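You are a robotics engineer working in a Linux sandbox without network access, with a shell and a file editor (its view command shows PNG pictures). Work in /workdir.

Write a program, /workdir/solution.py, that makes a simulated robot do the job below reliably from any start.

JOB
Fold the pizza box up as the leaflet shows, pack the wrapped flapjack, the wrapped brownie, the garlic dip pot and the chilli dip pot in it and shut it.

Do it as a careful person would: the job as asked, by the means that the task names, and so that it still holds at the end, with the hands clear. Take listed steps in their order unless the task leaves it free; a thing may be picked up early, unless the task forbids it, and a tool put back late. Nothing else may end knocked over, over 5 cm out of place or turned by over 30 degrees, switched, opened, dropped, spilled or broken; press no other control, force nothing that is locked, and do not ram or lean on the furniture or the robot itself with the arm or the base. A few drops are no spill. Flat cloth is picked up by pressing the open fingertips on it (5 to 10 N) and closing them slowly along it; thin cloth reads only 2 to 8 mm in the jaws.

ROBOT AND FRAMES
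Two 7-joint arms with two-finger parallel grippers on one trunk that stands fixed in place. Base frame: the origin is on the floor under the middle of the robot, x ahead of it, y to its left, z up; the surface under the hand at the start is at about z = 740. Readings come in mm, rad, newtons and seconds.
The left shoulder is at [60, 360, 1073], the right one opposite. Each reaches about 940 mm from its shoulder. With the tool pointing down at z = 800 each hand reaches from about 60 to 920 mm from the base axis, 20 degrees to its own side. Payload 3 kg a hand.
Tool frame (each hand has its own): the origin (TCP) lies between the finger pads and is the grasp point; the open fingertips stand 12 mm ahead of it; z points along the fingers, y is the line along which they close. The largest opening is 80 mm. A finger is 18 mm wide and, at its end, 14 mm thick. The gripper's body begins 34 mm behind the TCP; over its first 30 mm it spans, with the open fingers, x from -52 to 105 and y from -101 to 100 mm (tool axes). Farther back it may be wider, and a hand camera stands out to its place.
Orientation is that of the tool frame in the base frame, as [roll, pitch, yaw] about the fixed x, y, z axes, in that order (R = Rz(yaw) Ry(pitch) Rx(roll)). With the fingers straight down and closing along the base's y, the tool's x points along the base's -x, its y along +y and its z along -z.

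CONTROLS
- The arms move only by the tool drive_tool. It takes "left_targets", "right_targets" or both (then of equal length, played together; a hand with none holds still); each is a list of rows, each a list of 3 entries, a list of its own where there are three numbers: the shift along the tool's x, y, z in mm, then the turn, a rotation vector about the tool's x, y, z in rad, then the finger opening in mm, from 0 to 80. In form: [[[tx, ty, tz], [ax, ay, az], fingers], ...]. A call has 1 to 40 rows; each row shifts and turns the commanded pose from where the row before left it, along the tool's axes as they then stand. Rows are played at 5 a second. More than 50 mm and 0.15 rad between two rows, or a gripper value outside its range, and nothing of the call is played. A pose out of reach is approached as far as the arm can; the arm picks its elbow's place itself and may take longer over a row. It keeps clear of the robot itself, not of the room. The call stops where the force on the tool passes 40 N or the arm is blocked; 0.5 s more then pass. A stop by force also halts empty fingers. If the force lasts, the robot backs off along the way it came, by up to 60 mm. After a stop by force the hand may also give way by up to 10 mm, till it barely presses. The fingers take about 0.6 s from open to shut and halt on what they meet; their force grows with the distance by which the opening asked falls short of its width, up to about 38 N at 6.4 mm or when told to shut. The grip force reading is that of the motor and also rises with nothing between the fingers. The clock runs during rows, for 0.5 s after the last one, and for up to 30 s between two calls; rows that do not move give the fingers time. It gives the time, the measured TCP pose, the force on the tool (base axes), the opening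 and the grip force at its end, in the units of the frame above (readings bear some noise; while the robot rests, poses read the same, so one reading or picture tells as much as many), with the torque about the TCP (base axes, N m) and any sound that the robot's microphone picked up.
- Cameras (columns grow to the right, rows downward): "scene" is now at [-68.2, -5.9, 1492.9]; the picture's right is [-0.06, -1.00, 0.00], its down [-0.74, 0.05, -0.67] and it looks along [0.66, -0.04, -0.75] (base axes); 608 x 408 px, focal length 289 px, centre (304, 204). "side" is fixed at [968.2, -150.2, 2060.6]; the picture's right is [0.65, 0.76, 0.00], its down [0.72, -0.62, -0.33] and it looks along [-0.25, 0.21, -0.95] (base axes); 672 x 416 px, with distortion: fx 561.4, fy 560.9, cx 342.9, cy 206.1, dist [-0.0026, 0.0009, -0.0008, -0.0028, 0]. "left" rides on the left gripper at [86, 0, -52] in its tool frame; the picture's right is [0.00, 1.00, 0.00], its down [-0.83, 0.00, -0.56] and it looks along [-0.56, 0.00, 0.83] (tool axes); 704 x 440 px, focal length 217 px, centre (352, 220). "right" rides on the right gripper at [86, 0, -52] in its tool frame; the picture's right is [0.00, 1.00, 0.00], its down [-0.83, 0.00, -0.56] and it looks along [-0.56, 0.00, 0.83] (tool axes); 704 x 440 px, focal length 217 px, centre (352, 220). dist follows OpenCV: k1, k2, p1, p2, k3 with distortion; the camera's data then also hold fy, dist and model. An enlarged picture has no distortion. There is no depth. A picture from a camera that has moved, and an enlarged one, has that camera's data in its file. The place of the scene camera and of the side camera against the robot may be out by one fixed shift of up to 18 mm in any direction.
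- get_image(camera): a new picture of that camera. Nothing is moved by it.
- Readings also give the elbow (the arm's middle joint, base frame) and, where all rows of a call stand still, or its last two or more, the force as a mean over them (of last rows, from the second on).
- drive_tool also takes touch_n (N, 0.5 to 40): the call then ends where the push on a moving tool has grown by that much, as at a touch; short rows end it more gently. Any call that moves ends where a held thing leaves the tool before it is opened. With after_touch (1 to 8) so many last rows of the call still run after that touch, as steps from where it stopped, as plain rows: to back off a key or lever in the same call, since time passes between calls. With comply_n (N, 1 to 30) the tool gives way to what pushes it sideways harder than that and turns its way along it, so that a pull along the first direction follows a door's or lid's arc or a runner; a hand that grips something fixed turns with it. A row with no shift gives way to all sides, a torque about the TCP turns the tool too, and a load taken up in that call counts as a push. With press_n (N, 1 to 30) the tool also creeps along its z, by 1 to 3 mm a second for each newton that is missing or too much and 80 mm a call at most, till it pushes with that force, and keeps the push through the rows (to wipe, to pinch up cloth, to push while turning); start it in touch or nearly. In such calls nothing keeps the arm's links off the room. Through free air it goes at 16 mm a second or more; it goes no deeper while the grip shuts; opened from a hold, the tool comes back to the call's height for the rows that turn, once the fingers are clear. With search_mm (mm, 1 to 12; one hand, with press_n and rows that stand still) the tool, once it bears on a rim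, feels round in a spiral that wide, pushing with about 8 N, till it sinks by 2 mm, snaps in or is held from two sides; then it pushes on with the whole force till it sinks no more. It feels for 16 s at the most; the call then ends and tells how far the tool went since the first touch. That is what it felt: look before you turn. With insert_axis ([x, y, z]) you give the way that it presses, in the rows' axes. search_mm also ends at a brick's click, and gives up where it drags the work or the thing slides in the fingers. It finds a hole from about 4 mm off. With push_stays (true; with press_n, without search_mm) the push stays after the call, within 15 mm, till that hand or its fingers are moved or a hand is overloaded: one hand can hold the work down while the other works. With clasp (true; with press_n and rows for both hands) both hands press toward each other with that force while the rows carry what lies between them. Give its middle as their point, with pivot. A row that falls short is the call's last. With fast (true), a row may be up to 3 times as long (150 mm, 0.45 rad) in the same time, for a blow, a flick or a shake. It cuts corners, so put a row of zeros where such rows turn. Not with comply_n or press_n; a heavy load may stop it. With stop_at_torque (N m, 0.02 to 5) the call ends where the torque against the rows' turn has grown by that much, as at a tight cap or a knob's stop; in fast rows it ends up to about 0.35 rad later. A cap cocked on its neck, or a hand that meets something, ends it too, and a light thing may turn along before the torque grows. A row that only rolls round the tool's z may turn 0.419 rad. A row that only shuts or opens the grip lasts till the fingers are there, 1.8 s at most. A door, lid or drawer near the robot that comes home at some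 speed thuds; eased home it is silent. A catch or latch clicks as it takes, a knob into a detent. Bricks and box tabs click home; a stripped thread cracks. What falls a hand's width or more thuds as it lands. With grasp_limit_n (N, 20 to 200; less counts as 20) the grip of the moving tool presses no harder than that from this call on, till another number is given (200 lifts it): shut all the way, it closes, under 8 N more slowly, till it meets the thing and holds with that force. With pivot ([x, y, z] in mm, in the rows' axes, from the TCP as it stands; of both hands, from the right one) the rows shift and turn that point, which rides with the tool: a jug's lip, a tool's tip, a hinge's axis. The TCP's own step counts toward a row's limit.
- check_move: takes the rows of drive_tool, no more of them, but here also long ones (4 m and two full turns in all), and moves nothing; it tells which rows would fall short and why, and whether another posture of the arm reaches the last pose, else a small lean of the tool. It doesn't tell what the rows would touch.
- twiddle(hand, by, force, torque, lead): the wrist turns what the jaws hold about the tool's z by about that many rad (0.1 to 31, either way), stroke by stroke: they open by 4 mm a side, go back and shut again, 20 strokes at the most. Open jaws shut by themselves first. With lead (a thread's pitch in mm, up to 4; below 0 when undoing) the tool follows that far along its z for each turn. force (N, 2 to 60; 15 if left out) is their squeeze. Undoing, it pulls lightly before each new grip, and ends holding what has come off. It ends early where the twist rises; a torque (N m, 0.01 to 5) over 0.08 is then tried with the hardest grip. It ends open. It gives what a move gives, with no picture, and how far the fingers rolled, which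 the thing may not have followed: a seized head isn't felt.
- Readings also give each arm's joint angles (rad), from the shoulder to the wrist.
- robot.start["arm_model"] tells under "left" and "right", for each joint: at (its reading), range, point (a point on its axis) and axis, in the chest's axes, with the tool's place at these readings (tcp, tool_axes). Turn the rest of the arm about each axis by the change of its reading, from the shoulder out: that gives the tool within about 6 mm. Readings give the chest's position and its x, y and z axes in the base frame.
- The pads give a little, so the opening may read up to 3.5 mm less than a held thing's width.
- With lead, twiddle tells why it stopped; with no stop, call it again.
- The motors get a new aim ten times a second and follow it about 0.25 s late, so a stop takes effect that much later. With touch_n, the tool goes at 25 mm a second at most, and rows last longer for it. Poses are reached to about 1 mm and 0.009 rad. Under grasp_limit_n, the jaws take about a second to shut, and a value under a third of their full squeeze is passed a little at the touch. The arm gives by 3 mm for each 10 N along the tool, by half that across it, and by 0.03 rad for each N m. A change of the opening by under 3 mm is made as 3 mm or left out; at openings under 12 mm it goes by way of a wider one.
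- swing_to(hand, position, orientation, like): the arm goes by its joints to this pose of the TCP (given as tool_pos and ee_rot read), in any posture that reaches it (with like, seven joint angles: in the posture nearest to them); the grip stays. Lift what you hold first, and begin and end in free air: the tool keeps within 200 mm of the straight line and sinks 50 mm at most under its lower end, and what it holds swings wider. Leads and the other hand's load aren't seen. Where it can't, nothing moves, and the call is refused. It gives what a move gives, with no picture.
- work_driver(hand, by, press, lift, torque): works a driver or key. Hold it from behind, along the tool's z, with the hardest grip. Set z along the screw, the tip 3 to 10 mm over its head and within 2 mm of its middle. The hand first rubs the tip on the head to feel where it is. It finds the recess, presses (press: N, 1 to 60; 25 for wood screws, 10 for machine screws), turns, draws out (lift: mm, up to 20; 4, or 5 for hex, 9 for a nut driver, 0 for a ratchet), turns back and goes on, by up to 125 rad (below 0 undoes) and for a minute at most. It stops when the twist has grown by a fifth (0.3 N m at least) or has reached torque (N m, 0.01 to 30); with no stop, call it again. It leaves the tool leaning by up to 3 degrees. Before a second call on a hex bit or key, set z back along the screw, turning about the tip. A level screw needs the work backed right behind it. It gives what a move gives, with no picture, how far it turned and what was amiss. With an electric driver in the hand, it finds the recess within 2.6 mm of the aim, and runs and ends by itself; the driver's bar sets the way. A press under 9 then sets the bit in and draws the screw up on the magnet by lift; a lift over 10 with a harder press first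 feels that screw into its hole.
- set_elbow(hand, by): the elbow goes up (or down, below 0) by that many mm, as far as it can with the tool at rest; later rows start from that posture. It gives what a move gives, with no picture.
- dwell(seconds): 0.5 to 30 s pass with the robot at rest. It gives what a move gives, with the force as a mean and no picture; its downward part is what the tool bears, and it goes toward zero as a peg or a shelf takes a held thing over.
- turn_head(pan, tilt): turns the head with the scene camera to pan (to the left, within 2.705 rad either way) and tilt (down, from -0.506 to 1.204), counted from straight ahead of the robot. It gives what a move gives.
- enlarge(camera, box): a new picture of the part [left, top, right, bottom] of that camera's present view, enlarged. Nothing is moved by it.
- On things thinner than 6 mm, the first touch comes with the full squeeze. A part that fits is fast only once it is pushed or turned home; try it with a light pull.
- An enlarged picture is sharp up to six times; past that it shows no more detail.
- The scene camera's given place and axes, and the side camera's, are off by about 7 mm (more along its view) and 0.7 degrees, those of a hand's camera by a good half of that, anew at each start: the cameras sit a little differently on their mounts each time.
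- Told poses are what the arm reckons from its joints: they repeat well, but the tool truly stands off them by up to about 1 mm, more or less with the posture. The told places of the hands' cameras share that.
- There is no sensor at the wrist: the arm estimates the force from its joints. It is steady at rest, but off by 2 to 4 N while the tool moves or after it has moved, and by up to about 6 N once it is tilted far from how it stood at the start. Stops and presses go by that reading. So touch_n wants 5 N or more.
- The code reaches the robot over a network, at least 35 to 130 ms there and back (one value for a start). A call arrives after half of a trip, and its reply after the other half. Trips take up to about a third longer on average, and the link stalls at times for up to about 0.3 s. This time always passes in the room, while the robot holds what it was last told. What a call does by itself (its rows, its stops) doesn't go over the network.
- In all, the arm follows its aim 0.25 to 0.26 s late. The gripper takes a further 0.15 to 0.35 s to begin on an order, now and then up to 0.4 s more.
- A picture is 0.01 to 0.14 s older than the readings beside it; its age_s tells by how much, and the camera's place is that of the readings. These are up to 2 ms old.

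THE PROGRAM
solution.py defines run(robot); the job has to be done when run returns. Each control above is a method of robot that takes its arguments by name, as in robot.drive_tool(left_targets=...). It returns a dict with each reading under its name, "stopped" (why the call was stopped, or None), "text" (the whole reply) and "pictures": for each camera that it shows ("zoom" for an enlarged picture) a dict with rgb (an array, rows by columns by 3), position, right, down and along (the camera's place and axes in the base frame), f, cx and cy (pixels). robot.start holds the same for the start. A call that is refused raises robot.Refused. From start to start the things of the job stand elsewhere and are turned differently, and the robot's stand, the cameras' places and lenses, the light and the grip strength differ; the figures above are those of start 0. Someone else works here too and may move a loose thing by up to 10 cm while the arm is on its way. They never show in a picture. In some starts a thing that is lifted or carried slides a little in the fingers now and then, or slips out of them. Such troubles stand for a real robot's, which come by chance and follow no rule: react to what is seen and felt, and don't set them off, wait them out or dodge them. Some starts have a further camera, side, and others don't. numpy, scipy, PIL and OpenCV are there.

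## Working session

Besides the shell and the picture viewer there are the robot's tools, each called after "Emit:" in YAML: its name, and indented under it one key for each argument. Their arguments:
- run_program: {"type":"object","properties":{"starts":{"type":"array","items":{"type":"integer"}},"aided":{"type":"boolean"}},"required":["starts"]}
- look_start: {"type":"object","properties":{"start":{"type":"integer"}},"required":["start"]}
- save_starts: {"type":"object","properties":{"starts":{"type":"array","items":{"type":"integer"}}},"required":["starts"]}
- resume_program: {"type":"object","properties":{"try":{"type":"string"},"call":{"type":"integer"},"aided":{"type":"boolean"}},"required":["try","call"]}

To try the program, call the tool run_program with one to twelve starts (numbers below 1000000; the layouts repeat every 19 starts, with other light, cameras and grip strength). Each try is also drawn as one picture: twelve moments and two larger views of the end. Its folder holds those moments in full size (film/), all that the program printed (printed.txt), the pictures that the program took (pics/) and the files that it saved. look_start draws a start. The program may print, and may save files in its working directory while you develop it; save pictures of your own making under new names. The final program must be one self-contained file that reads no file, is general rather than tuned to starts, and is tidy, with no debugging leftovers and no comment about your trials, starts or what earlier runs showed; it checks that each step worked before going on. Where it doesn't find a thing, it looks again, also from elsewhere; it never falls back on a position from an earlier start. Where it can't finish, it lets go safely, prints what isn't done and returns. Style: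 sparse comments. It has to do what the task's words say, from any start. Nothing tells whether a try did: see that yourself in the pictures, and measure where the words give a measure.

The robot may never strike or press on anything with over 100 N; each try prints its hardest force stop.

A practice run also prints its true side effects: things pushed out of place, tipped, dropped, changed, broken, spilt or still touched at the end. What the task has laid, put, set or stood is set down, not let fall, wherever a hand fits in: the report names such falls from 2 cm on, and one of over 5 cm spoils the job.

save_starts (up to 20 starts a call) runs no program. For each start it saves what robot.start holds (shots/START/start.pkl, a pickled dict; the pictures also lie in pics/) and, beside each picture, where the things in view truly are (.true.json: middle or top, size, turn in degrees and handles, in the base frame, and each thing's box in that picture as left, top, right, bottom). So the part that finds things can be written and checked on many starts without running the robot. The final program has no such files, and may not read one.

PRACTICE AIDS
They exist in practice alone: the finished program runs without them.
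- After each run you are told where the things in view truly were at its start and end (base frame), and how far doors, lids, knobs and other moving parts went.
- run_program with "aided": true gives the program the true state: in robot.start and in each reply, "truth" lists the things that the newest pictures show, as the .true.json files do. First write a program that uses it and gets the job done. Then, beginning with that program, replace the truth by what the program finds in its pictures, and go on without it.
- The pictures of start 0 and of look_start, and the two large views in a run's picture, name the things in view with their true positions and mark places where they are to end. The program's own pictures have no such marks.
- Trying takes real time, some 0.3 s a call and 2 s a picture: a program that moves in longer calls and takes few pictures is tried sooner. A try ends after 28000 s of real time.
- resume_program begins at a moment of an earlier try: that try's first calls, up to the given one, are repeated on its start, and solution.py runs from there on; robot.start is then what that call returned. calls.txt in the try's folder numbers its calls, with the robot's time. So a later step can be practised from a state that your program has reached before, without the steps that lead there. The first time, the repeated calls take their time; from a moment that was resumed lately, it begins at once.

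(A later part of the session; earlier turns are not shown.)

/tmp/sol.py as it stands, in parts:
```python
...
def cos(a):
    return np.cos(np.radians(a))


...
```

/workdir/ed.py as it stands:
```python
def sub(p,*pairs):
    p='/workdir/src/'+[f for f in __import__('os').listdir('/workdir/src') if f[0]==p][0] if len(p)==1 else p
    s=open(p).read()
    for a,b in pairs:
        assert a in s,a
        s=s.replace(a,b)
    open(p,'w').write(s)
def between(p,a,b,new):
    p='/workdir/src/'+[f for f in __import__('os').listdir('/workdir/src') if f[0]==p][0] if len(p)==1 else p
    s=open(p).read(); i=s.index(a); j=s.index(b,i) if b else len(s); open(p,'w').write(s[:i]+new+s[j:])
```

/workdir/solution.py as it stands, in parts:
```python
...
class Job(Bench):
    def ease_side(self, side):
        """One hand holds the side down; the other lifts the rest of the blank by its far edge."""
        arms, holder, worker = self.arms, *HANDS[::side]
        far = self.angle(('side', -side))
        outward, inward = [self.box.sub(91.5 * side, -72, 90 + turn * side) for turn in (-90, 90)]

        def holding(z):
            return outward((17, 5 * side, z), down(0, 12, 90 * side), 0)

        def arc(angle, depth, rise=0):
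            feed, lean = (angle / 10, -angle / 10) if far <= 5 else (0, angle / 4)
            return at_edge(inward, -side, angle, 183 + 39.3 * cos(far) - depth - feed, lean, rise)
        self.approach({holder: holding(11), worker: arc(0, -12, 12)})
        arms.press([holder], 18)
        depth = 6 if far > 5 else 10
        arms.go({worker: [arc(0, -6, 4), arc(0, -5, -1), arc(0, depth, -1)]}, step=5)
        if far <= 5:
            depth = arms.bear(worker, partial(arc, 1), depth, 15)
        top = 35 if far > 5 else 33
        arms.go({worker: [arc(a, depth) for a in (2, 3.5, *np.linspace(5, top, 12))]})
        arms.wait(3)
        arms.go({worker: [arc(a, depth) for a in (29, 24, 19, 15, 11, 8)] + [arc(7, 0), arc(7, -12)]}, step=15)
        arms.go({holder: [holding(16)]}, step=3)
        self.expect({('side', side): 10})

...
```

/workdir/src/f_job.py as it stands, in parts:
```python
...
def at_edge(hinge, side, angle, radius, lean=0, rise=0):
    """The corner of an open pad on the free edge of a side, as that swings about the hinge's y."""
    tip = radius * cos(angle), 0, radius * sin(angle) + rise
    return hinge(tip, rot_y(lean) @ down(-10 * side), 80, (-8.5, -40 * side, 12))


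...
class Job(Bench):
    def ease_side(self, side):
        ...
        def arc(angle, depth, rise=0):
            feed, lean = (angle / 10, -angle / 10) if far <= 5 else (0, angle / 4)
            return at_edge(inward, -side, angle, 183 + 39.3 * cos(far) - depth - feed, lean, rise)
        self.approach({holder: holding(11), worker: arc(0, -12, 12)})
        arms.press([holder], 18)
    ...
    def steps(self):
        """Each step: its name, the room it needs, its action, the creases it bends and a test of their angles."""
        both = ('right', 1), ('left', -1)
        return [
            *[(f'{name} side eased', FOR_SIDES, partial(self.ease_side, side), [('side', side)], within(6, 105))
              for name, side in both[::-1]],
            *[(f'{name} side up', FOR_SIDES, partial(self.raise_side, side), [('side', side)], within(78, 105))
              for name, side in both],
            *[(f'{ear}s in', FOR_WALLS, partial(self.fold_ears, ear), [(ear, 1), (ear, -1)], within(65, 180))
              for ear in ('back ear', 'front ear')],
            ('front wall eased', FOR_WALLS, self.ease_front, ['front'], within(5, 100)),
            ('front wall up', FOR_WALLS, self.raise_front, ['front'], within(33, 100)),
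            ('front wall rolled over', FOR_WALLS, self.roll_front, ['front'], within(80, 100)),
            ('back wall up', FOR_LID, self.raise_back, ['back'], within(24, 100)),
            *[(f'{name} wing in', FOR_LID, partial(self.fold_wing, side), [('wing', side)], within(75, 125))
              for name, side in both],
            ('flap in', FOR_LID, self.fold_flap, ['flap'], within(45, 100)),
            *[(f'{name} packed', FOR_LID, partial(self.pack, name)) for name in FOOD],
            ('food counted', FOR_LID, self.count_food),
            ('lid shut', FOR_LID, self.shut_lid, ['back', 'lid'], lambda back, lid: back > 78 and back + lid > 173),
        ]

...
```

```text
truly, at the start (base frame, mm): pizza box middle [621.0, 213.0, 741.0], turned 128.0 degrees; wrapped flapjack middle [616.0, -192.0, 761.0], turned 4.0 degrees; pizza box inside top [620.0, 212.0, 743.0], turned 128.0 degrees; wrapped brownie middle [611.0, -116.0, 763.0], turned 4.0 degrees; garlic dip pot middle [580.0, -276.0, 765.0], turned 4.0 degrees; chilli dip pot middle [664.0, -270.0, 765.0], turned 4.0 degrees; pizza box right back ear middle [461.0, 228.0, 741.0], turned to 0.0 degrees (shut 90.0, open 0.0); pizza box back wall middle [530.0, 141.0, 741.0], turned to 0.0 degrees (shut 90.0, open 0.0); pizza box right lid wing middle [377.0, 150.0, 741.0], turned to 0.0 degrees (shut 90.0, open 0.0); pizza box lid middle [443.0, 71.0, 741.0], turned to 0.0 degrees (shut 90.0, open 0.0); pizza box right side middle [552.0, 300.0, 741.0], turned to 0.0 degrees (shut 90.0, open 0.0); small flame crown middle [565.0, -410.0, 757.0], turned -90.0 degrees; green board middle [616.0, -193.0, 745.0], turned 4.0 degrees; pizza box left back ear middle [599.0, 54.0, 741.0], turned to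 0.0 degrees (shut 90.0, open 0.0); pizza box left lid wing middle [504.0, -10.0, 741.0], turned to 0.0 degrees (shut 90.0, open 0.0); drip dish middle [425.0, -485.0, 749.0], turned -90.0 degrees
truly, at the end (base frame, mm): pizza box middle [590.0, 200.0, 742.0], turned 91.0 degrees; wrapped flapjack middle [616.0, -192.0, 761.0], turned 4.0 degrees; pizza box inside top [588.0, 200.0, 743.0], turned 91.0 degrees; wrapped brownie middle [611.0, -116.0, 763.0], turned 4.0 degrees; garlic dip pot middle [580.0, -276.0, 765.0], turned 4.0 degrees; chilli dip pot middle [664.0, -270.0, 765.0], turned 4.0 degrees; pizza box right side middle [588.0, 311.0, 745.0], turned to 10.5 degrees (shut 90.0, open 0.0); pizza box left side middle [593.0, 90.0, 745.0], turned to 10.0 degrees (shut 90.0, open 0.0); pizza box left back ear middle [477.0, 87.0, 745.0], turned to 0.1 degrees (shut 90.0, open 0.0); pizza box right back ear middle [472.0, 308.0, 745.0], turned to 0.0 degrees (shut 90.0, open 0.0); pizza box right front ear middle [705.0, 313.0, 745.0], turned to 0.1 degrees (shut 90.0, open 0.0); pizza box left front ear middle [710.0, 92.0, 745.0], turned to 0.3 degrees (shut 90.0, open 0.0); pizza box back wall middle [474.0, 198.0, 741.0], turned to -0.0 degrees (shut 90.0, open 0.0); pizza box front wall middle [706.0, 203.0, 742.0], turned to 1.1 degrees (shut 90.0, open 0.0); pizza box wall top middle [729.0, 203.0, 742.0], turned to -0.0 degrees (shut 90.0, open 0.0); pizza box left lid wing middle [362.0, 94.0, 742.0], turned to 1.4 degrees (shut 90.0, open 0.0)
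truly, parts that move: pizza box right back ear turns from 90 (shut) to 0 (open) degrees: 0 at the start, 0 to 0.1 on the way, 0 at the end; pizza box back wall turns from 90 (shut) to 0 (open) degrees: 0 at the start, 0 to 8.8 on the way, -0 at the end; pizza box right lid wing turns from 90 (shut) to 0 (open) degrees: 0 at the start, 0 to 1.4 on the way, 1.4 at the end; pizza box lid turns from 90 (shut) to 0 (open) degrees: 0 at the start, 0 to 0 on the way, 0 at the end; pizza box right side turns from 90 (shut) to 0 (open) degrees: 0 at the start, 0 to 31.4 on the way, 10.5 at the end; pizza box left back ear turns from 90 (shut) to 0 (open) degrees: 0 at the start, 0 to 0.1 on the way, 0.1 at the end; pizza box left lid wing turns from 90 (shut) to 0 (open) degrees: 0 at the start, 0 to 1.5 on the way, 1.4 at the end; pizza box lid flap turns from 90 (shut) to 0 (open) degrees: 0 at the start, 0 to 0 on the way, -0 at the end

start 116: the program ran to its end; ended at 122 s after 79 calls; force stops 0; side effects: none; picture: runs/093_start116/film.png
truly, at the start (base frame, mm): pizza box middle [675.0, 82.0, 741.0], turned 3.0 degrees; wrapped flapjack middle [594.0, -236.0, 761.0], turned 65.0 degrees; pizza box inside top [675.0, 84.0, 743.0], turned 3.0 degrees; wrapped brownie middle [524.0, -204.0, 763.0], turned 65.0 degrees; garlic dip pot middle [650.0, -308.0, 765.0], turned 65.0 degrees; chilli dip pot middle [685.0, -232.0, 765.0], turned 65.0 degrees; pizza box left side middle [564.0, 75.0, 741.0], turned to 0.0 degrees (shut 90.0, open 0.0); pizza box left back ear middle [558.0, 191.0, 741.0], turned to 0.0 degrees (shut 90.0, open 0.0); pizza box left front ear middle [572.0, -42.0, 741.0], turned to 0.0 degrees (shut 90.0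, open 0.0); pizza box back wall middle [668.0, 198.0, 741.0], turned to 0.0 degrees (shut 90.0, open 0.0); pizza box front wall middle [682.0, -34.0, 741.0], turned to -0.0 degrees (shut 90.0, open 0.0); pizza box wall top middle [684.0, -57.0, 741.0], turned to 0.0 degrees (shut 90.0, open 0.0); pizza box left lid wing middle [560.0, 305.0, 741.0], turned to 0.0 degrees (shut 90.0, open 0.0); pizza box inner wall middle [685.0, -79.0, 741.0], turned to 0.0 degrees (shut 90.0, open 0.0); green board middle [595.0, -236.0, 745.0], turned 65.0 degrees; pizza box lid middle [662.0, 309.0, 741.0], turned to 0.0 degrees (shut 90.0, open 0.0)
truly, at the end (base frame, mm): pizza box middle [613.0, 80.0, 742.0], turned 84.0 degrees; wrapped flapjack middle [594.0, -236.0, 761.0], turned 65.0 degrees; pizza box inside top [611.0, 80.0, 743.0], turned 84.0 degrees; wrapped brownie middle [524.0, -204.0, 763.0], turned 65.0 degrees; garlic dip pot middle [650.0, -308.0, 765.0], turned 65.0 degrees; chilli dip pot middle [685.0, -232.0, 765.0], turned 65.0 degrees; pizza box left side middle [602.0, -30.0, 746.0], turned to 14.5 degrees (shut 90.0, open 0.0); pizza box right side middle [624.0, 190.0, 745.0], turned to 10.7 degrees (shut 90.0, open 0.0); pizza box right back ear middle [509.0, 201.0, 745.0], turned to 0.0 degrees (shut 90.0, open 0.0); pizza box left back ear middle [487.0, -18.0, 746.0], turned to 0.0 degrees (shut 90.0, open 0.0); pizza box left front ear middle [719.0, -41.0, 746.0], turned to 0.3 degrees (shut 90.0, open 0.0); pizza box back wall middle [497.0, 92.0, 742.0], turned to 0.0 degrees (shut 90.0, open 0.0); pizza box right front ear middle [740.0, 178.0, 745.0], turned to 0.1 degrees (shut 90.0, open 0.0); green board middle [595.0, -236.0, 745.0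], turned 65.0 degrees; pizza box right lid wing middle [394.0, 204.0, 742.0], turned to 1.4 degrees (shut 90.0, open 0.0); pizza box front wall middle [728.0, 69.0, 742.0], turned to 1.1 degrees (shut 90.0, open 0.0)
truly, parts that move: pizza box left side turns from 90 (shut) to 0 (open) degrees: 0 at the start, 0 to 31.2 on the way, 14.5 at the end; pizza box left back ear turns from 90 (shut) to 0 (open) degrees: 0 at the start, 0 to 0 on the way, 0 at the end; pizza box left front ear turns from 90 (shut) to 0 (open) degrees: 0 at the start, 0 to 0.3 on the way, 0.3 at the end; pizza box back wall turns from 90 (shut) to 0 (open) degrees: 0 at the start, 0 to 8.9 on the way, 0 at the end; pizza box front wall turns from 90 (shut) to 0 (open) degrees: -0 at the start, -0 to 1.8 on the way, 1.1 at the end; pizza box wall top turns from 90 (shut) to 0 (open) degrees: 0 at the start, 0 to 0 on the way, -0 at the end; pizza box left lid wing turns from 90 (shut) to 0 (open) degrees: 0 at the start, 0 to 1.5 on the way, 1.4 at the end; pizza box inner wall turns from 90 (shut) to 0 (open) degrees: 0 at the start, 0 to 0 on the way, -0 at the end

start 118: the program ran to its end; ended at 124 s after 81 calls; force stops 0; side effects: none; picture: runs/093_start118/film.png
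truly, at the start (base frame, mm): pizza box middle [596.0, 150.0, 741.0], turned -9.0 degrees; wrapped flapjack middle [497.0, -172.0, 761.0], turned -126.0 degrees; pizza box inside top [596.0, 152.0, 743.0], turned -9.0 degrees; wrapped brownie middle [560.0, -217.0, 763.0], turned -126.0 degrees; garlic dip pot middle [456.0, -91.0, 765.0], turned -126.0 degrees; chilli dip pot middle [407.0, -159.0, 765.0], turned -126.0 degrees; small flame crown middle [515.0, -360.0, 757.0], turned -90.0 degrees; burner cap middle [595.0, -360.0, 748.0], turned -90.0 degrees; burner head middle [550.0, -470.0, 765.0], turned -90.0 degrees; pizza box left side middle [486.0, 168.0, 741.0], turned to 0.0 degrees (shut 90.0, open 0.0); pizza box left back ear middle [504.0, 282.0, 741.0], turned to 0.0 degrees (shut 90.0, open 0.0); green board middle [497.0, -172.0, 745.0], turned -126.0 degrees; drip dish middle [375.0, -435.0, 749.0], turned -90.0 degrees; pizza box back wall middle [614.0, 265.0, 741.0], turned to -0.0 degrees (shut 90.0, open 0.0); pizza box left front ear middle [467.0, 52.0, 741.0], turned to 0.0 degrees (shut 90.0, open 0.0); pizza box left lid wing middle [531.0, 394.0, 741.0], turned to 0.0 degrees (shut 90.0, open 0.0)
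truly, at the end (base frame, mm): pizza box middle [553.0, 247.0, 742.0], turned 87.0 degrees; wrapped flapjack middle [497.0, -172.0, 761.0], turned -126.0 degrees; pizza box inside top [551.0, 247.0, 743.0], turned 87.0 degrees; wrapped brownie middle [560.0, -217.0, 763.0], turned -126.0 degrees; garlic dip pot middle [456.0, -91.0, 765.0], turned -126.0 degrees; chilli dip pot middle [407.0, -159.0, 765.0], turned -126.0 degrees; pizza box right side middle [559.0, 358.0, 745.0], turned to 10.7 degrees (shut 90.0, open 0.0); pizza box left side middle [546.0, 137.0, 745.0], turned to 11.4 degrees (shut 90.0, open 0.0); pizza box right back ear middle [444.0, 364.0, 745.0], turned to 0.0 degrees (shut 90.0, open 0.0); pizza box left front ear middle [663.0, 130.0, 745.0], turned to 0.3 degrees (shut 90.0, open 0.0); pizza box right front ear middle [676.0, 351.0, 745.0], turned to 0.1 degrees (shut 90.0, open 0.0); pizza box left back ear middle [431.0, 144.0, 745.0], turned to 0.2 degrees (shut 90.0, open 0.0); pizza box back wall middle [437.0, 254.0, 741.0], turned to -0.0 degrees (shut 90.0, open 0.0); pizza box front wall middle [669.0, 240.0, 742.0], turned to 1.2 degrees (shut 90.0, open 0.0); pizza box wall top middle [691.0, 239.0, 742.0], turned to -0.0 degrees (shut 90.0, open 0.0); pizza box inner wall middle [714.0, 238.0, 743.0], turned to -0.0 degrees (shut 90.0, open 0.0)
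truly, parts that move: pizza box left side turns from 90 (shut) to 0 (open) degrees: 0 at the start, 0 to 23.7 on the way, 11.4 at the end; pizza box left back ear turns from 90 (shut) to 0 (open) degrees: 0 at the start, 0 to 0.2 on the way, 0.2 at the end; pizza box back wall turns from 90 (shut) to 0 (open) degrees: -0 at the start, -0 to 9 on the way, -0 at the end; pizza box left front ear turns from 90 (shut) to 0 (open) degrees: 0 at the start, 0 to 0.3 on the way, 0.3 at the end; pizza box left lid wing turns from 90 (shut) to 0 (open) degrees: 0 at the start, 0 to 1.5 on the way, 1.5 at the end; pizza box inner wall turns from 90 (shut) to 0 (open) degrees: 0 at the start, 0 to 0 on the way, -0 at the end; pizza box wall top turns from 90 (shut) to 0 (open) degrees: 0 at the start, 0 to 0 on the way, -0 at the end; pizza box front wall turns from 90 (shut) to 0 (open) degrees: -0 at the start, -0 to 2.8 on the way, 1.2 at the end
```

```bash
cd /workdir && cp keep_087.py solution.py; for d in runs/093_*; do echo "--- $d"; grep -E "^####|ease_side:98[0-9]|PRINT|STOP|reach|survey @.*s [0-9]" $d/log.txt | grep -vE "bear|ease_side:980|####" | sed -E 's/ +/ /g; s/\[ /[/g; s/ \]/]/g; s/ease_side/es/; s/== survey.*\] ([LR]s)/ => \1/; s/box=\[[^]]*\]//' | grep -vE "es:98[5-9]" | cut -c1-120; done
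```

```text
--- runs/093_start100
[40 58] es:982 l[95 -114 119]F[19 0 8]o80 (rF[-11 4 20])  Bw=8.9 Ls=31.5 Rs=4.3 Fw=2.3
[41 61] wait:135<es:983 (lF[19 -1 8]) (rF[-11 4 21]) 
[42 64] es:984 l[142 -113 29]F[0 0 -1]o80 (rF[-9 3 20])  Bw=1.3 Ls=7.4 Rs=0.6
  => Ls 11/10.7 
[58 88] es:982 (lF[3 2 16]) r[-88 -114 123]F[-3 1 2]o80  Bw=8.0 Ls=20.6 Rs=29.3
[59 92] wait:135<es:983 (lF[3 2 15]) 
[60 95] es:984 (lF[3 1 14]) r[-143 -113 28]F[0 2 2]o80  Bw=1.1 Ls=14.8 Rs=6.4
  => Rs 10/9.7 
--- runs/093_start103
[42 58] es:982 l[95 -113 119]F[20 -2 11]o80 (rF[-10 6 20])  Rs=5.2 Bw=8.8 Fw=2.2 Ls=31.3
[43 61] wait:135<es:983 (lF[19 0 10]) (rF[-10 6 21]) 
[44 64] es:984 l[141 -112 28]F[1 1 0]o80 (rF[-9 6 20])  Rs=0.7 Bw=1.3 Ls=7.6
  => Ls 11/10.6 
[60 90] es:982 (lF[3 5 17]) r[-87 -114 124]F[-4 0 -2]o80  Rs=31.4 Bw=8.8 Ls=19.6
[61 93] wait:135<es:983 (lF[3 5 17]) 
[62 96] es:984 (lF[3 4 16]) r[-142 -113 29]F[1 0 1]o80  Rs=6.3 Bw=1.0 Ls=14.7
  => Rs 10/10.6 
--- runs/093_start104
[54 80] es:982 l[85 -113 114]F[-1 -1 -1]o80 (rF[-3 3 16])  Ls=2.9
[55 84] wait:135<es:983 (rF[-3 2 16]) 
[56 87] es:984 l[140 -113 28]F[0 1 1]o80 (rF[-3 2 16]) 
  => Ls 6/6.3 
[74 113] es:982 l[91 -114 117]F[12 -1 7]o80 (rF[-8 4 17])  Ls=34.5 Bw=9.9 Fw=2.7 Rs=3.7
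[75 117] wait:135<es:983 (lF[12 -1 7]) (rF[-9 4 17]) 
[76 119] es:984 l[141 -113 27]F[0 0 2]o80 (rF[-8 3 17])  Ls=9.8 Bw=1.8 Rs=1.2
  => Ls 11/12.1 
[91 142] es:982 (lF[1 2 14]) r[-88 -113 123]F[-1 0 -1]o80  Ls=21.5 Bw=8.1 Rs=29.6
[92 146] wait:135<es:983 (lF[1 2 14]) 
[93 148] es:984 (lF[1 1 13]) r[-143 -114 28]F[2 1 -1]o80  Ls=16.6 Bw=1.0 Rs=6.3
  => Rs 11/10.0 
--- runs/093_start107
[53 76] es:982 l[85 -113 114]F[0 -1 -1]o80 (rF[-8 1 16])  Ls=2.5
[54 79] wait:135<es:983 (rF[-8 1 16]) 
[55 82] es:984 l[142 -113 29]F[0 -2 0]o80 (rF[-7 1 15]) 
  => Ls 7/6.5 
[71 105] es:982 (lF[3 0 17]) r[-90 -114 123]F[-6 -2 1]o80  Ls=17.1 Bw=8.7 Rs=31.1
[72 109] wait:135<es:983 (lF[4 0 17]) 
[73 112] es:984 (lF[3 -1 16]) r[-144 -112 28]F[0 -1 0]o80  Ls=10.5 Fw=1.6 Bw=1.1 Rs=6.7
  => Rs 10/10.5 
--- runs/093_start108
[40 52] es:982 l[85 -112 115]F[0 -1 -1]o80 (rF[-6 2 15]) 
[41 55] wait:135<es:983 (rF[-6 3 16]) 
[42 58] es:984 l[142 -112 29]F[-2 1 0]o80 (rF[-6 3 16]) 
  => Ls 5/5.5 
[59 83] es:982 l[90 -113 117]F[9 0 3]o80 (rF[-8 5 20])  Rs=3.3 Bw=9.9 Fw=2.2 Ls=34.5
[60 87] wait:135<es:983 (lF[9 0 3]) (rF[-8 5 20]) 
[61 89] es:984 l[142 -113 30]F[-1 2 -1]o80 (rF[-7 4 19])  Rs=1.4 Bw=1.8 Ls=9.8
  => Ls 11/12.0 
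[77 112] es:982 (lF[2 3 14]) r[-88 -114 124]F[-4 -2 -2]o80  Rs=30.2 Bw=8.4 Ls=22.2
[78 116] wait:135<es:983 (lF[2 3 14]) 
[79 119] es:984 (lF[1 3 13]) r[-143 -113 29]F[2 0 1]o80  Rs=6.3 Bw=1.0 Ls=16.5
  => Rs 10/10.1 
--- runs/093_start112
[40 56] es:982 l[94 -114 119]F[19 -2 6]o80 (rF[-11 3 19])  Rs=4.4 Bw=9.0 Fw=2.2 Ls=31.8
[41 59] wait:135<es:983 (lF[20 -2 7]) (rF[-11 3 19]) 
[42 62] es:984 l[142 -113 29]F[0 1 0]o80 (rF[-9 2 18])  Rs=0.7 Bw=1.3 Ls=7.6
  => Ls 11/10.8 
[58 85] es:982 (lF[2 4 14]) r[-88 -113 123]F[-4 0 1]o80  Rs=31.2 Bw=8.5 Ls=19.7
[59 89] wait:135<es:983 (lF[2 5 15]) 
[60 92] es:984 (lF[1 4 14]) r[-142 -113 28]F[-3 1 1]o80  Rs=6.3 Bw=1.0 Ls=15.0
  => Rs 11/10.4 
--- runs/093_start115
[53 74] es:982 l[93 -113 119]F[19 -1 9]o80 (rF[-14 1 19])  Bw=8.8 Ls=31.3 Fw=2.1 Rs=4.9
[54 78] wait:135<es:983 (lF[19 -1 9]) (rF[-14 2 19]) 
[55 80] es:984 l[141 -112 30]F[0 -1 0]o80 (rF[-11 0 18])  Bw=1.3 Ls=7.6 Rs=0.7
  => Ls 10/10.6 
[71 104] es:982 (lF[3 3 16]) r[-88 -114 123]F[-5 -3 1]o80  Bw=8.3 Ls=20.0 Rs=30.3
[72 108] wait:135<es:983 (lF[3 4 16]) 
[73 111] es:984 (lF[3 3 15]) r[-143 -114 28]F[-2 0 2]o80  Bw=1.0 Ls=14.7 Rs=6.3
  => Rs 9/10.1 
--- runs/093_start116
[51 77] es:982 l[95 -115 118]F[19 -2 12]o80 (rF[-10 6 14])  Ls=31.2 Bw=8.8 Rs=4.1
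[52 81] wait:135<es:983 (lF[19 -2 12]) (rF[-11 6 15]) Fw=1.8
[53 83] es:984 l[142 -112 28]F[1 0 1]o80 (rF[-9 5 15])  Ls=7.5 Bw=1.3 Rs=0.8
  => Ls 11/10.4 
[69 107] es:982 (lF[5 2 18]) r[-87 -113 123]F[-1 2 -2]o80  Ls=20.3 Bw=8.9 Rs=31.6
[70 111] wait:135<es:983 (lF[5 3 19]) 
[71 114] es:984 (lF[4 2 18]) r[-142 -112 28]F[-1 2 -1]o80  Ls=14.5 Bw=1.1 Rs=6.7
  => Rs 10/10.7 
--- runs/093_start117
[51 71] es:982 l[94 -114 117]F[17 0 10]o80 (rF[-11 2 16])  Ls=30.7 Bw=8.6 Rs=4.3
[52 75] wait:135<es:983 (lF[17 0 9]) (rF[-11 2 15]) Fw=1.6
[53 78] es:984 l[143 -113 29]F[0 0 0]o80 (rF[-8 0 14])  Ls=7.5 Bw=1.3 Rs=1.0
  => Ls 10/10.2 
[70 102] es:982 (lF[4 4 18]) r[-88 -114 124]F[-1 -2 0]o80  Ls=20.6 Bw=8.3 Rs=30.1
[71 106] wait:135<es:983 (lF[3 4 18]) 
[72 109] es:984 (lF[3 3 17]) r[-142 -113 29]F[1 -2 0]o80  Ls=14.3 Bw=1.1 Rs=6.5
  => Rs 10/10.1 
--- runs/093_start118
[53 79] es:982 l[92 -113 119]F[4 -1 2]o80 (rF[-5 1 11])  Ls=23.7 Bw=6.7 Fw=2.8 Rs=1.6
[54 83] wait:135<es:983 (rF[-6 3 17])  Ls=3.4 Bw=0.6 Fw=0.6
[55 85] es:984 l[140 -113 29]F[-1 -1 1]o80 (rF[-6 3 17]) 
  => Ls 7/7.3 
[71 109] es:982 (lF[1 2 17]) r[-88 -114 125]F[-3 0 1]o80  Ls=16.9 Bw=9.0 Rs=31.8
[72 113] wait:135<es:983 (lF[1 3 17]) 
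[73 116] es:984 (lF[1 2 17]) r[-142 -114 29]F[0 0 0]o80  Ls=11.4 Bw=1.0 Rs=6.5
  => Rs 10/10.7 
--- runs/093_start26
[41 55] es:982 l[85 -112 115]F[-1 0 -1]o80 (rF[-5 4 16])  Ls=1.8
[42 58] wait:135<es:983 (rF[-5 5 16]) 
[43 61] es:984 l[142 -112 29]F[-2 0 0]o80 (rF[-5 5 17]) 
  => Ls 5/5.9 
[61 86] es:982 l[90 -114 118]F[9 0 5]o80 (rF[-9 8 19])  Rs=3.6 Fw=3.0 Bw=10.1 Ls=35.0
[62 90] wait:135<es:983 (lF[9 0 5]) (rF[-10 8 19]) 
[63 93] es:984 l[141 -113 29]F[-2 -1 -2]o80 (rF[-9 8 18])  Rs=1.2 Bw=1.9 Ls=9.9
  => Ls 11/12.2 
[79 116] es:982 (lF[1 3 14]) r[-88 -115 122]F[-1 3 0]o80  Rs=30.3 Bw=8.4 Ls=22.8
[80 119] wait:135<es:983 (lF[0 3 15]) 
[81 122] es:984 (lF[1 3 14]) r[-143 -114 27]F[0 2 0]o80  Rs=6.0 Bw=0.9 Ls=16.8
  => Rs 10/10.2 
--- runs/093_start33
[40 59] es:982 l[86 -113 114]F[1 0 1]o80 (rF[-7 4 18])  Ls=2.5
[41 63] wait:135<es:983 (rF[-6 3 17]) 
[42 65] es:984 l[142 -112 28]F[0 2 -1]o80 (rF[-6 3 17]) 
  => Ls 6/6.1 
[58 90] es:982 (lF[3 3 14]) r[-90 -113 123]F[-3 -1 0]o80  Bw=8.8 Rs=31.4 Ls=15.4
[59 93] wait:135<es:983 (lF[3 4 15]) 
[60 96] es:984 (lF[3 4 15]) r[-143 -112 28]F[0 -1 -1]o80  Bw=1.1 Rs=6.6 Fw=1.6 Ls=10.0
  => Rs 10/10.5 
```

```bash
cd /workdir && for s in 104 107 108 118 26 33 100 103 112 115; do echo "--- $s"; ./R 093_start$s "ease_side:975" "ease_side:984" | head -10 | grep -E "^\[" | grep -v "ease_side:975" | sed -E 's/ease_side/es/g' | awk '/es:983/{exit}{print}' | cut -c1-130; done
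```

```text
--- 104
[49 72] press:217<es:976 r[-108 -68 5]F[1 1 7]o0g17 
[50 73] press:223<es:976 r[-108 -68 4]F[-2 2 12]o0g16 
[51 74] press:223<es:976 r[-108 -68 4]F[-4 3 16]o0g17 
[52 76] es:978 l[130 -113 1]F[17 -1 2]o80 (rF[-8 4 16]) box=[555 279 742 83 0]
[53 77] bear:229<es:980 l[129 -113 4]F[15 -2 -1]o80 (rF[-8 4 17]) 
[54 80] es:982 l[85 -113 114]F[-1 -1 -1]o80 (rF[-3 3 16]) box=[556 280 746 83 3] Ls=2.9
--- 107
[48 66] press:217<es:976 r[-108 -67 5]F[-3 0 9]o0g24 
[49 68] press:223<es:976 r[-108 -67 4]F[-5 1 14]o0g24 
[50 69] press:223<es:976 r[-108 -67 4]F[-6 2 16]o0g24 
[51 71] es:978 l[131 -114 1]F[16 -2 0]o80 (rF[-8 3 16]) 
[52 72] bear:229<es:980 l[130 -114 5]F[15 -1 -1]o80 (rF[-9 3 17]) box=[562 247 743 83 1]
[53 76] es:982 l[85 -113 114]F[0 -1 -1]o80 (rF[-8 1 16]) box=[562 249 746 83 3] Ls=2.5
--- 108
[35 43] press:217<es:976 r[-108 -68 5]F[-3 3 10]o0g19 
[36 44] press:223<es:976 r[-108 -68 4]F[-5 4 15]o0g20 
[37 45] press:223<es:976 r[-108 -68 4]F[-4 3 17]o0g19 
[38 47] es:978 l[130 -113 0]F[14 -1 -1]o80 (rF[-9 5 17]) box=[564 246 742 82 0]
[39 48] bear:229<es:980 l[130 -113 6]F[14 -1 -2]o80 (rF[-9 5 18]) box=[564 246 744 82 1]
[40 52] es:982 l[85 -112 115]F[0 -1 -1]o80 (rF[-6 2 15]) box=[564 248 744 82 2]
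--- 118
[48 70] press:217<es:976 r[-107 -69 5]F[-1 1 7]o0g22 
[49 71] press:223<es:976 r[-107 -69 4]F[-3 3 12]o0g23 
[50 72] press:223<es:976 r[-107 -69 4]F[-5 4 16]o0g23 
[51 74] es:978 l[130 -114 0]F[18 -1 3]o80 (rF[-10 5 18]) box=[554 246 742 86 0]
[52 76] bear:229<es:980 l[129 -114 5]F[17 -1 1]o80 (rF[-11 5 18]) 
[53 79] es:982 l[92 -113 119]F[4 -1 2]o80 (rF[-5 1 11]) box=[553 237 779 87 24] Ls=23.7 Bw=6.7 Fw=2.8 Rs=1.6
--- 26
[36 46] press:217<es:976 r[-109 -69 4]F[-2 5 9]o0g20 
[37 47] press:223<es:976 r[-109 -69 4]F[-2 5 13]o0g20 
[38 48] press:223<es:976 r[-109 -69 3]F[-4 6 17]o0g21 
[39 50] es:978 l[131 -113 1]F[15 1 1]o80 (rF[-8 7 18]) 
[40 51] bear:229<es:980 l[130 -113 4]F[16 0 0]o80 (rF[-9 7 18]) box=[575 217 743 86 1]
[41 55] es:982 l[85 -112 115]F[-1 0 -1]o80 (rF[-5 4 16]) box=[576 219 744 86 2] Ls=1.8
--- 33
[35 49] press:217<es:976 r[-109 -67 5]F[-3 3 9]o0g19 
[36 50] press:223<es:976 r[-108 -68 4]F[-3 2 13]o0g18 
[37 52] press:223<es:976 r[-108 -67 4]F[-4 3 16]o0g19 
[38 54] es:978 l[130 -113 0]F[16 2 4]o80 (rF[-9 5 18]) box=[591 198 742 91 0]
[39 55] bear:229<es:980 l[129 -112 4]F[15 1 1]o80 (rF[-9 5 18]) 
[40 59] es:982 l[86 -113 114]F[1 0 1]o80 (rF[-7 4 18]) box=[591 199 745 91 2] Ls=2.5
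--- 100
[35 48] press:217<es:976 r[-108 -68 5]F[-3 2 12]o0g28 
[36 50] press:223<es:976 r[-108 -68 4]F[-3 4 17]o0g28 
[37 51] press:223<es:976 r[-108 -68 4]F[-4 5 19]o0g28 
[38 53] es:978 l[131 -113 1]F[17 -1 2]o80 (rF[-8 4 20]) 
[39 54] bear:229<es:980 l[131 -113 4]F[15 -1 0]o80 (rF[-9 4 20]) box=[569 220 743 83 1]
[40 58] es:982 l[95 -114 119]F[19 0 8]o80 (rF[-11 4 20]) box=[567 205 790 83 32] Bw=8.9 Ls=31.5 Rs=4.3 Fw=2.3
--- 103
[36 47] press:217<es:976 r[-108 -68 4]F[-2 3 7]o0g24 
[37 49] press:223<es:976 r[-108 -68 4]F[-3 5 13]o0g24 
[38 50] press:223<es:976 r[-107 -68 4]F[-4 6 16]o0g24 
[39 51] press:223<es:976 r[-107 -68 3]F[-5 5 19]o0g24 
[40 53] es:978 l[131 -113 0]F[18 0 2]o80 (rF[-8 6 20]) 
[41 54] bear:229<es:980 l[130 -112 4]F[17 -1 -1]o80 (rF[-9 6 20]) box=[558 247 743 89 1]
[42 58] es:982 l[95 -113 119]F[20 -2 11]o80 (rF[-10 6 20]) box=[558 233 790 89 32] Rs=5.2 Bw=8.8 Fw=2.2 Ls=31.3
--- 112
[35 47] press:217<es:976 r[-108 -67 5]F[-4 1 9]o0g27 
[36 48] press:223<es:976 r[-108 -68 4]F[-4 1 14]o0g28 
[37 49] press:223<es:976 r[-108 -68 4]F[-5 2 17]o0g27 
[38 51] es:978 l[131 -114 0]F[18 0 0]o80 (rF[-9 3 18]) box=[590 219 742 86 0]
[39 52] bear:229<es:980 l[131 -113 4]F[16 -2 -3]o80 (rF[-10 3 19]) 
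[40 56] es:982 l[94 -114 119]F[19 -2 6]o80 (rF[-11 3 19]) box=[589 204 790 86 32] Rs=4.4 Bw=9.0 Fw=2.2 Ls=31.8
--- 115
[47 64] press:217<es:976 r[-108 -68 5]F[-2 1 8]o0g18 
[48 65] press:223<es:976 r[-108 -68 4]F[-4 3 15]o0g18 
[49 66] press:223<es:976 r[-108 -68 4]F[-5 2 17]o0g17 
[50 68] es:978 l[129 -113 1]F[14 -1 1]o80 (rF[-9 2 18]) box=[563 249 742 84 0]
[51 70] bear:229<es:980 l[129 -113 5]F[13 -2 0]o80 (rF[-10 2 18]) 
[52 71] bear:229<es:980 l[128 -113 5]F[16 -2 0]o80 (rF[-13 2 19]) 
[53 74] es:982 l[93 -113 119]F[19 -1 9]o80 (rF[-14 1 19]) box=[562 234 790 84 32] Bw=8.8 Ls=31.3 Fw=2.1 Rs=4.9
```

```bash
cd /workdir && python3 - <<'E'
from ed import *
sub('f',("""              for name, side in both[::-1]],""","""              for name, side in both],"""),
("""            feed, lean = (angle / 10, -angle / 10) if far <= 5 else (0, angle / 4)
            return at_edge(inward, -side, angle, 183 + 39.3 * cos(far) - depth - feed, lean, rise)
""","""            lean = min(1.5 * angle, 42 - angle)  # makes a ramp of the finger, so that the edge rides up on it
            return at_edge(inward, -side, angle, 183 + 39.3 * cos(far) - depth, lean, rise)
"""))
E
./build && ./F2 3 | cut -c1-130 | grep -E '^!!|^[0-9]' | sed -E 's/right side eased//; s/\[[-0-9 ]*\] m[-0-9]*//g' | cut -c1-110; ./build dev "until=right side up"
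```

```text
0: [676 190 -6]     | time 606 calls 291 low [26 24 16 22] issues 0 
1: [602 187 29]     | time 612 calls 293 low [26 22 10 22] issues 0
2: [675 82 3]     | time 612 calls 292 low [26 30 20 22] issues 0 j6 
3: [633 116 46]     | time 609 calls 292 low [26 28 19 22] issues 0
4: [596 150 -9]     | time 616 calls 297 low [26 25 17 22] issues 0 
5: [626 213 34]     | time 608 calls 292 low [26 23 8 22] issues 0
6: [646 158 83]     | time 598 calls 289 low [26 23 13 22] issues 
7: [605 203 90]     | time 604 calls 290 low [26 22 12 22] issues 
8: [590 200 71]     | time 597 calls 290 low [26 20 9 22] issues 0
9: [658 279 1]     | time 607 calls 292 low [26 28 11 22] issues 0
10: [668 189 -5]     | time 612 calls 292 low [26 29 22 22] issues 0 
11: [623 152 -11]     | time 620 calls 297 low [26 25 20 22] issues
12: [573 243 15]     | time 610 calls 293 low [26 24 16 22] issues 0
13: [570 191 60]     | time 609 calls 293 low [26 22 9 22] issues 
14: [621 213 128]     | time 606 calls 290 low [26 28 21 22] issues 
15: [622 104 6]     | time 621 calls 298 low [26 31 15 22] issues 0 
16: [574 161 8]     | time 613 calls 292 low [26 24 16 22] issues 0 
17: [631 217 125]     | time 597 calls 289 low [26 24 14 22] issues
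18: [593 166 28]     | time 614 calls 292 low [26 24 10 22] issues
```

Emit:
run_program:
  starts: [103,104,107,100,115,108,112,117,26,33,116,118]
  aided: true

```text
start 103: the program ran to its end; ended at 204 s after 131 calls; force stops 0; side effects: none; picture: runs/094_start103/film.png
truly, at the start (base frame, mm): pizza box middle [590.0, 200.0, 741.0], turned 71.0 degrees; wrapped flapjack middle [526.0, -119.0, 761.0], turned 99.0 degrees; pizza box inside top [588.0, 201.0, 743.0], turned 71.0 degrees; wrapped brownie middle [450.0, -131.0, 763.0], turned 99.0 degrees; garlic dip pot middle [613.0, -147.0, 765.0], turned 99.0 degrees; chilli dip pot middle [599.0, -64.0, 765.0], turned 99.0 degrees; pizza box right side middle [627.0, 305.0, 741.0], turned to 0.0 degrees (shut 90.0, open 0.0); pizza box back wall middle [480.0, 239.0, 741.0], turned to 0.0 degrees (shut 90.0, open 0.0); pizza box right back ear middle [517.0, 343.0, 741.0], turned to 0.0 degrees (shut 90.0, open 0.0); pizza box front wall middle [700.0, 162.0, 741.0], turned to -0.0 degrees (shut 90.0, open 0.0); pizza box right front ear middle [737.0, 266.0, 741.0], turned to 0.0 degrees (shut 90.0, open 0.0); burner cap middle [595.0, -360.0, 748.0], turned -90.0 degrees; pizza box wall top middle [721.0, 154.0, 741.0], turned to 0.0 degrees (shut 90.0, open 0.0); pizza box left side middle [553.0, 95.0, 741.0], turned to 0.0 degrees (shut 90.0, open 0.0); pizza box inner wall middle [742.0, 147.0, 741.0], turned to 0.0 degrees (shut 90.0, open 0.0); small flame crown middle [515.0, -360.0, 757.0], turned -90.0 degrees
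truly, at the end (base frame, mm): pizza box middle [559.0, 252.0, 742.0], turned 88.0 degrees; wrapped flapjack middle [526.0, -119.0, 761.0], turned 99.0 degrees; pizza box inside top [557.0, 252.0, 743.0], turned 88.0 degrees; wrapped brownie middle [450.0, -131.0, 763.0], turned 99.0 degrees; garlic dip pot middle [613.0, -147.0, 765.0], turned 99.0 degrees; chilli dip pot middle [599.0, -64.0, 765.0], turned 99.0 degrees; pizza box right side middle [562.0, 362.0, 747.0], turned to 15.6 degrees (shut 90.0, open 0.0); pizza box left side middle [556.0, 141.0, 745.0], turned to 11.0 degrees (shut 90.0, open 0.0); pizza box right back ear middle [447.0, 365.0, 747.0], turned to 0.1 degrees (shut 90.0, open 0.0); pizza box left front ear middle [673.0, 138.0, 745.0], turned to 0.2 degrees (shut 90.0, open 0.0); pizza box right front ear middle [679.0, 358.0, 747.0], turned to 0.5 degrees (shut 90.0, open 0.0); pizza box left back ear middle [440.0, 145.0, 745.0], turned to 0.0 degrees (shut 90.0, open 0.0); pizza box back wall middle [443.0, 255.0, 742.0], turned to -0.0 degrees (shut 90.0, open 0.0); pizza box front wall middle [675.0, 248.0, 742.0], turned to 1.1 degrees (shut 90.0, open 0.0); pizza box wall top middle [698.0, 248.0, 742.0], turned to -0.0 degrees (shut 90.0, open 0.0); pizza box inner wall middle [720.0, 247.0, 743.0], turned to -0.0 degrees (shut 90.0, open 0.0)
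truly, parts that move: pizza box right side turns from 90 (shut) to 0 (open) degrees: 0 at the start, 0 to 32.7 on the way, 15.6 at the end; pizza box back wall turns from 90 (shut) to 0 (open) degrees: 0 at the start, 0 to 9.2 on the way, -0 at the end; pizza box right back ear turns from 90 (shut) to 0 (open) degrees: 0 at the start, 0 to 0.1 on the way, 0.1 at the end; pizza box front wall turns from 90 (shut) to 0 (open) degrees: -0 at the start, -0 to 2 on the way, 1.1 at the end; pizza box right front ear turns from 90 (shut) to 0 (open) degrees: 0 at the start, 0 to 0.5 on the way, 0.5 at the end; pizza box wall top turns from 90 (shut) to 0 (open) degrees: 0 at the start, 0 to 0 on the way, -0 at the end; pizza box left side turns from 90 (shut) to 0 (open) degrees: 0 at the start, 0 to 32.3 on the way, 11 at the end; pizza box inner wall turns from 90 (shut) to 0 (open) degrees: 0 at the start, 0 to 0 on the way, -0 at the end

start 104: the program ran to its end; ended at 158 s after 102 calls; force stops 0; side effects: none; picture: runs/094_start104/film.png
truly, at the start (base frame, mm): pizza box middle [658.0, 279.0, 741.0], turned 1.0 degrees; wrapped flapjack middle [504.0, -4.0, 761.0], turned -86.0 degrees; pizza box inside top [658.0, 281.0, 743.0], turned 1.0 degrees; wrapped brownie middle [581.0, 1.0, 763.0], turned -86.0 degrees; garlic dip pot middle [421.0, 33.0, 765.0], turned -86.0 degrees; chilli dip pot middle [426.0, -51.0, 765.0], turned -86.0 degrees; burner cap middle [595.0, -260.0, 748.0], turned -90.0 degrees; small flame crown middle [515.0, -260.0, 757.0], turned -90.0 degrees; green board middle [503.0, -4.0, 745.0], turned -86.0 degrees; pizza box left side middle [547.0, 277.0, 741.0], turned to 0.0 degrees (shut 90.0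, open 0.0); burner head middle [550.0, -370.0, 765.0], turned -90.0 degrees; pizza box left front ear middle [548.0, 160.0, 741.0], turned to 0.0 degrees (shut 90.0, open 0.0); pizza box left back ear middle [545.0, 393.0, 741.0], turned to 0.0 degrees (shut 90.0, open 0.0); pizza box inner wall middle [660.0, 117.0, 741.0], turned to 0.0 degrees (shut 90.0, open 0.0); red tea towel middle [889.0, -52.0, 769.0], its own corners [[859.0, -64.0, 745.0], [868.0, -181.0, 748.0], [845.0, -18.0, 785.0], [840.0, 112.0, 763.0]], 19% lying open; black tray middle [880.0, -70.0, 752.0], turned -90.0 degrees
truly, at the end (base frame, mm): pizza box middle [556.0, 281.0, 742.0], turned 83.0 degrees; wrapped flapjack middle [504.0, -4.0, 761.0], turned -86.0 degrees; pizza box inside top [554.0, 282.0, 743.0], turned 83.0 degrees; wrapped brownie middle [581.0, 1.0, 763.0], turned -86.0 degrees; garlic dip pot middle [421.0, 33.0, 765.0], turned -86.0 degrees; chilli dip pot middle [426.0, -51.0, 765.0], turned -86.0 degrees; pizza box right side middle [570.0, 391.0, 747.0], turned to 15.0 degrees (shut 90.0, open 0.0); pizza box left side middle [541.0, 172.0, 745.0], turned to 10.7 degrees (shut 90.0, open 0.0); pizza box right back ear middle [455.0, 406.0, 747.0], turned to 0.6 degrees (shut 90.0, open 0.0); pizza box left front ear middle [658.0, 157.0, 745.0], turned to 0.3 degrees (shut 90.0, open 0.0); pizza box right front ear middle [686.0, 375.0, 747.0], turned to 1.1 degrees (shut 90.0, open 0.0); green board middle [503.0, -4.0, 745.0], turned -86.0 degrees; pizza box left back ear middle [427.0, 187.0, 745.0], turned to 0.0 degrees (shut 90.0, open 0.0); pizza box back wall middle [440.0, 297.0, 742.0], turned to -0.0 degrees (shut 90.0, open 0.0); pizza box front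 wall middle [671.0, 266.0, 742.0], turned to 1.1 degrees (shut 90.0, open 0.0); pizza box wall top middle [694.0, 263.0, 742.0], turned to -0.0 degrees (shut 90.0, open 0.0)
truly, parts that move: pizza box left side turns from 90 (shut) to 0 (open) degrees: 0 at the start, 0 to 31.7 on the way, 10.7 at the end; pizza box left front ear turns from 90 (shut) to 0 (open) degrees: 0 at the start, 0 to 0.3 on the way, 0.3 at the end; pizza box left back ear turns from 90 (shut) to 0 (open) degrees: 0 at the start, 0 to 0.1 on the way, 0 at the end; pizza box inner wall turns from 90 (shut) to 0 (open) degrees: 0 at the start, 0 to 0 on the way, -0 at the end; pizza box back wall turns from 90 (shut) to 0 (open) degrees: 0 at the start, 0 to 9 on the way, -0 at the end; pizza box front wall turns from 90 (shut) to 0 (open) degrees: -0 at the start, -0 to 1.9 on the way, 1.1 at the end; pizza box wall top turns from 90 (shut) to 0 (open) degrees: 0 at the start, 0 to 0 on the way, -0 at the end; pizza box left lid wing turns from 90 (shut) to 0 (open) degrees: 0 at the start, 0 to 1.4 on the way, 1.4 at the end

start 107: the program ran to its end; ended at 165 s after 111 calls; force stops 1, the hardest at 40 N; side effects: none; picture: runs/094_start107/film.png
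truly, at the start (base frame, mm): pizza box middle [573.0, 243.0, 741.0], turned 15.0 degrees; wrapped flapjack middle [528.0, -156.0, 761.0], turned 125.0 degrees; pizza box inside top [573.0, 245.0, 743.0], turned 15.0 degrees; wrapped brownie middle [464.0, -200.0, 763.0], turned 125.0 degrees; garlic dip pot middle [618.0, -145.0, 765.0], turned 125.0 degrees; chilli dip pot middle [570.0, -76.0, 765.0], turned 125.0 degrees; green board middle [529.0, -156.0, 745.0], turned 125.0 degrees; pizza box left side middle [466.0, 215.0, 741.0], turned to 0.0 degrees (shut 90.0, open 0.0); small flame crown middle [515.0, -360.0, 757.0], turned -90.0 degrees; burner cap middle [595.0, -360.0, 748.0], turned -90.0 degrees; pizza box left front ear middle [496.0, 101.0, 741.0], turned to 0.0 degrees (shut 90.0, open 0.0); pizza box front wall middle [603.0, 131.0, 741.0], turned to -0.0 degrees (shut 90.0, open 0.0); pizza box wall top middle [609.0, 109.0, 741.0], turned to 0.0 degrees (shut 90.0, open 0.0); pizza box left back ear middle [437.0, 327.0, 741.0], turned to 0.0 degrees (shut 90.0, open 0.0); pizza box inner wall middle [614.0, 87.0, 741.0], turned to 0.0 degrees (shut 90.0, open 0.0); pizza box back wall middle [544.0, 356.0, 741.0], turned to -0.0 degrees (shut 90.0, open 0.0)
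truly, at the end (base frame, mm): pizza box middle [560.0, 249.0, 742.0], turned 83.0 degrees; wrapped flapjack middle [528.0, -156.0, 761.0], turned 125.0 degrees; pizza box inside top [559.0, 250.0, 743.0], turned 83.0 degrees; wrapped brownie middle [464.0, -200.0, 763.0], turned 125.0 degrees; garlic dip pot middle [618.0, -145.0, 765.0], turned 125.0 degrees; chilli dip pot middle [570.0, -76.0, 765.0], turned 125.0 degrees; pizza box right side middle [575.0, 359.0, 747.0], turned to 14.9 degrees (shut 90.0, open 0.0); pizza box left side middle [546.0, 140.0, 745.0], turned to 10.7 degrees (shut 90.0, open 0.0); pizza box right back ear middle [460.0, 374.0, 747.0], turned to 0.2 degrees (shut 90.0, open 0.0); pizza box left front ear middle [662.0, 124.0, 745.0], turned to 0.1 degrees (shut 90.0, open 0.0); pizza box right front ear middle [691.0, 343.0, 747.0], turned to 0.2 degrees (shut 90.0, open 0.0); pizza box left back ear middle [431.0, 155.0, 745.0], turned to 0.1 degrees (shut 90.0, open 0.0); pizza box front wall middle [676.0, 234.0, 742.0], turned to 1.1 degrees (shut 90.0, open 0.0); pizza box back wall middle [445.0, 265.0, 741.0], turned to -0.0 degrees (shut 90.0, open 0.0); pizza box wall top middle [698.0, 231.0, 742.0], turned to -0.0 degrees (shut 90.0, open 0.0); pizza box inner wall middle [721.0, 228.0, 743.0], turned to -0.0 degrees (shut 90.0, open 0.0)
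truly, parts that move: pizza box left side turns from 90 (shut) to 0 (open) degrees: 0 at the start, 0 to 31.7 on the way, 10.7 at the end; pizza box left front ear turns from 90 (shut) to 0 (open) degrees: 0 at the start, 0 to 0.1 on the way, 0.1 at the end; pizza box front wall turns from 90 (shut) to 0 (open) degrees: -0 at the start, -0 to 1.9 on the way, 1.1 at the end; pizza box wall top turns from 90 (shut) to 0 (open) degrees: 0 at the start, 0 to 0 on the way, -0 at the end; pizza box left back ear turns from 90 (shut) to 0 (open) degrees: 0 at the start, 0 to 0.1 on the way, 0.1 at the end; pizza box inner wall turns from 90 (shut) to 0 (open) degrees: 0 at the start, 0 to 0 on the way, -0 at the end; pizza box back wall turns from 90 (shut) to 0 (open) degrees: -0 at the start, -0 to 9 on the way, -0 at the end; pizza box left lid wing turns from 90 (shut) to 0 (open) degrees: 0 at the start, 0 to 1.4 on the way, 1.4 at the end
moving the box: stopped in row 6 (left hand): the force on the tool passed its limit at 40 N (the readings are

start 100: the program ran to its end; ended at 142 s after 92 calls; force stops 0; side effects: none; picture: runs/094_start100/film.png
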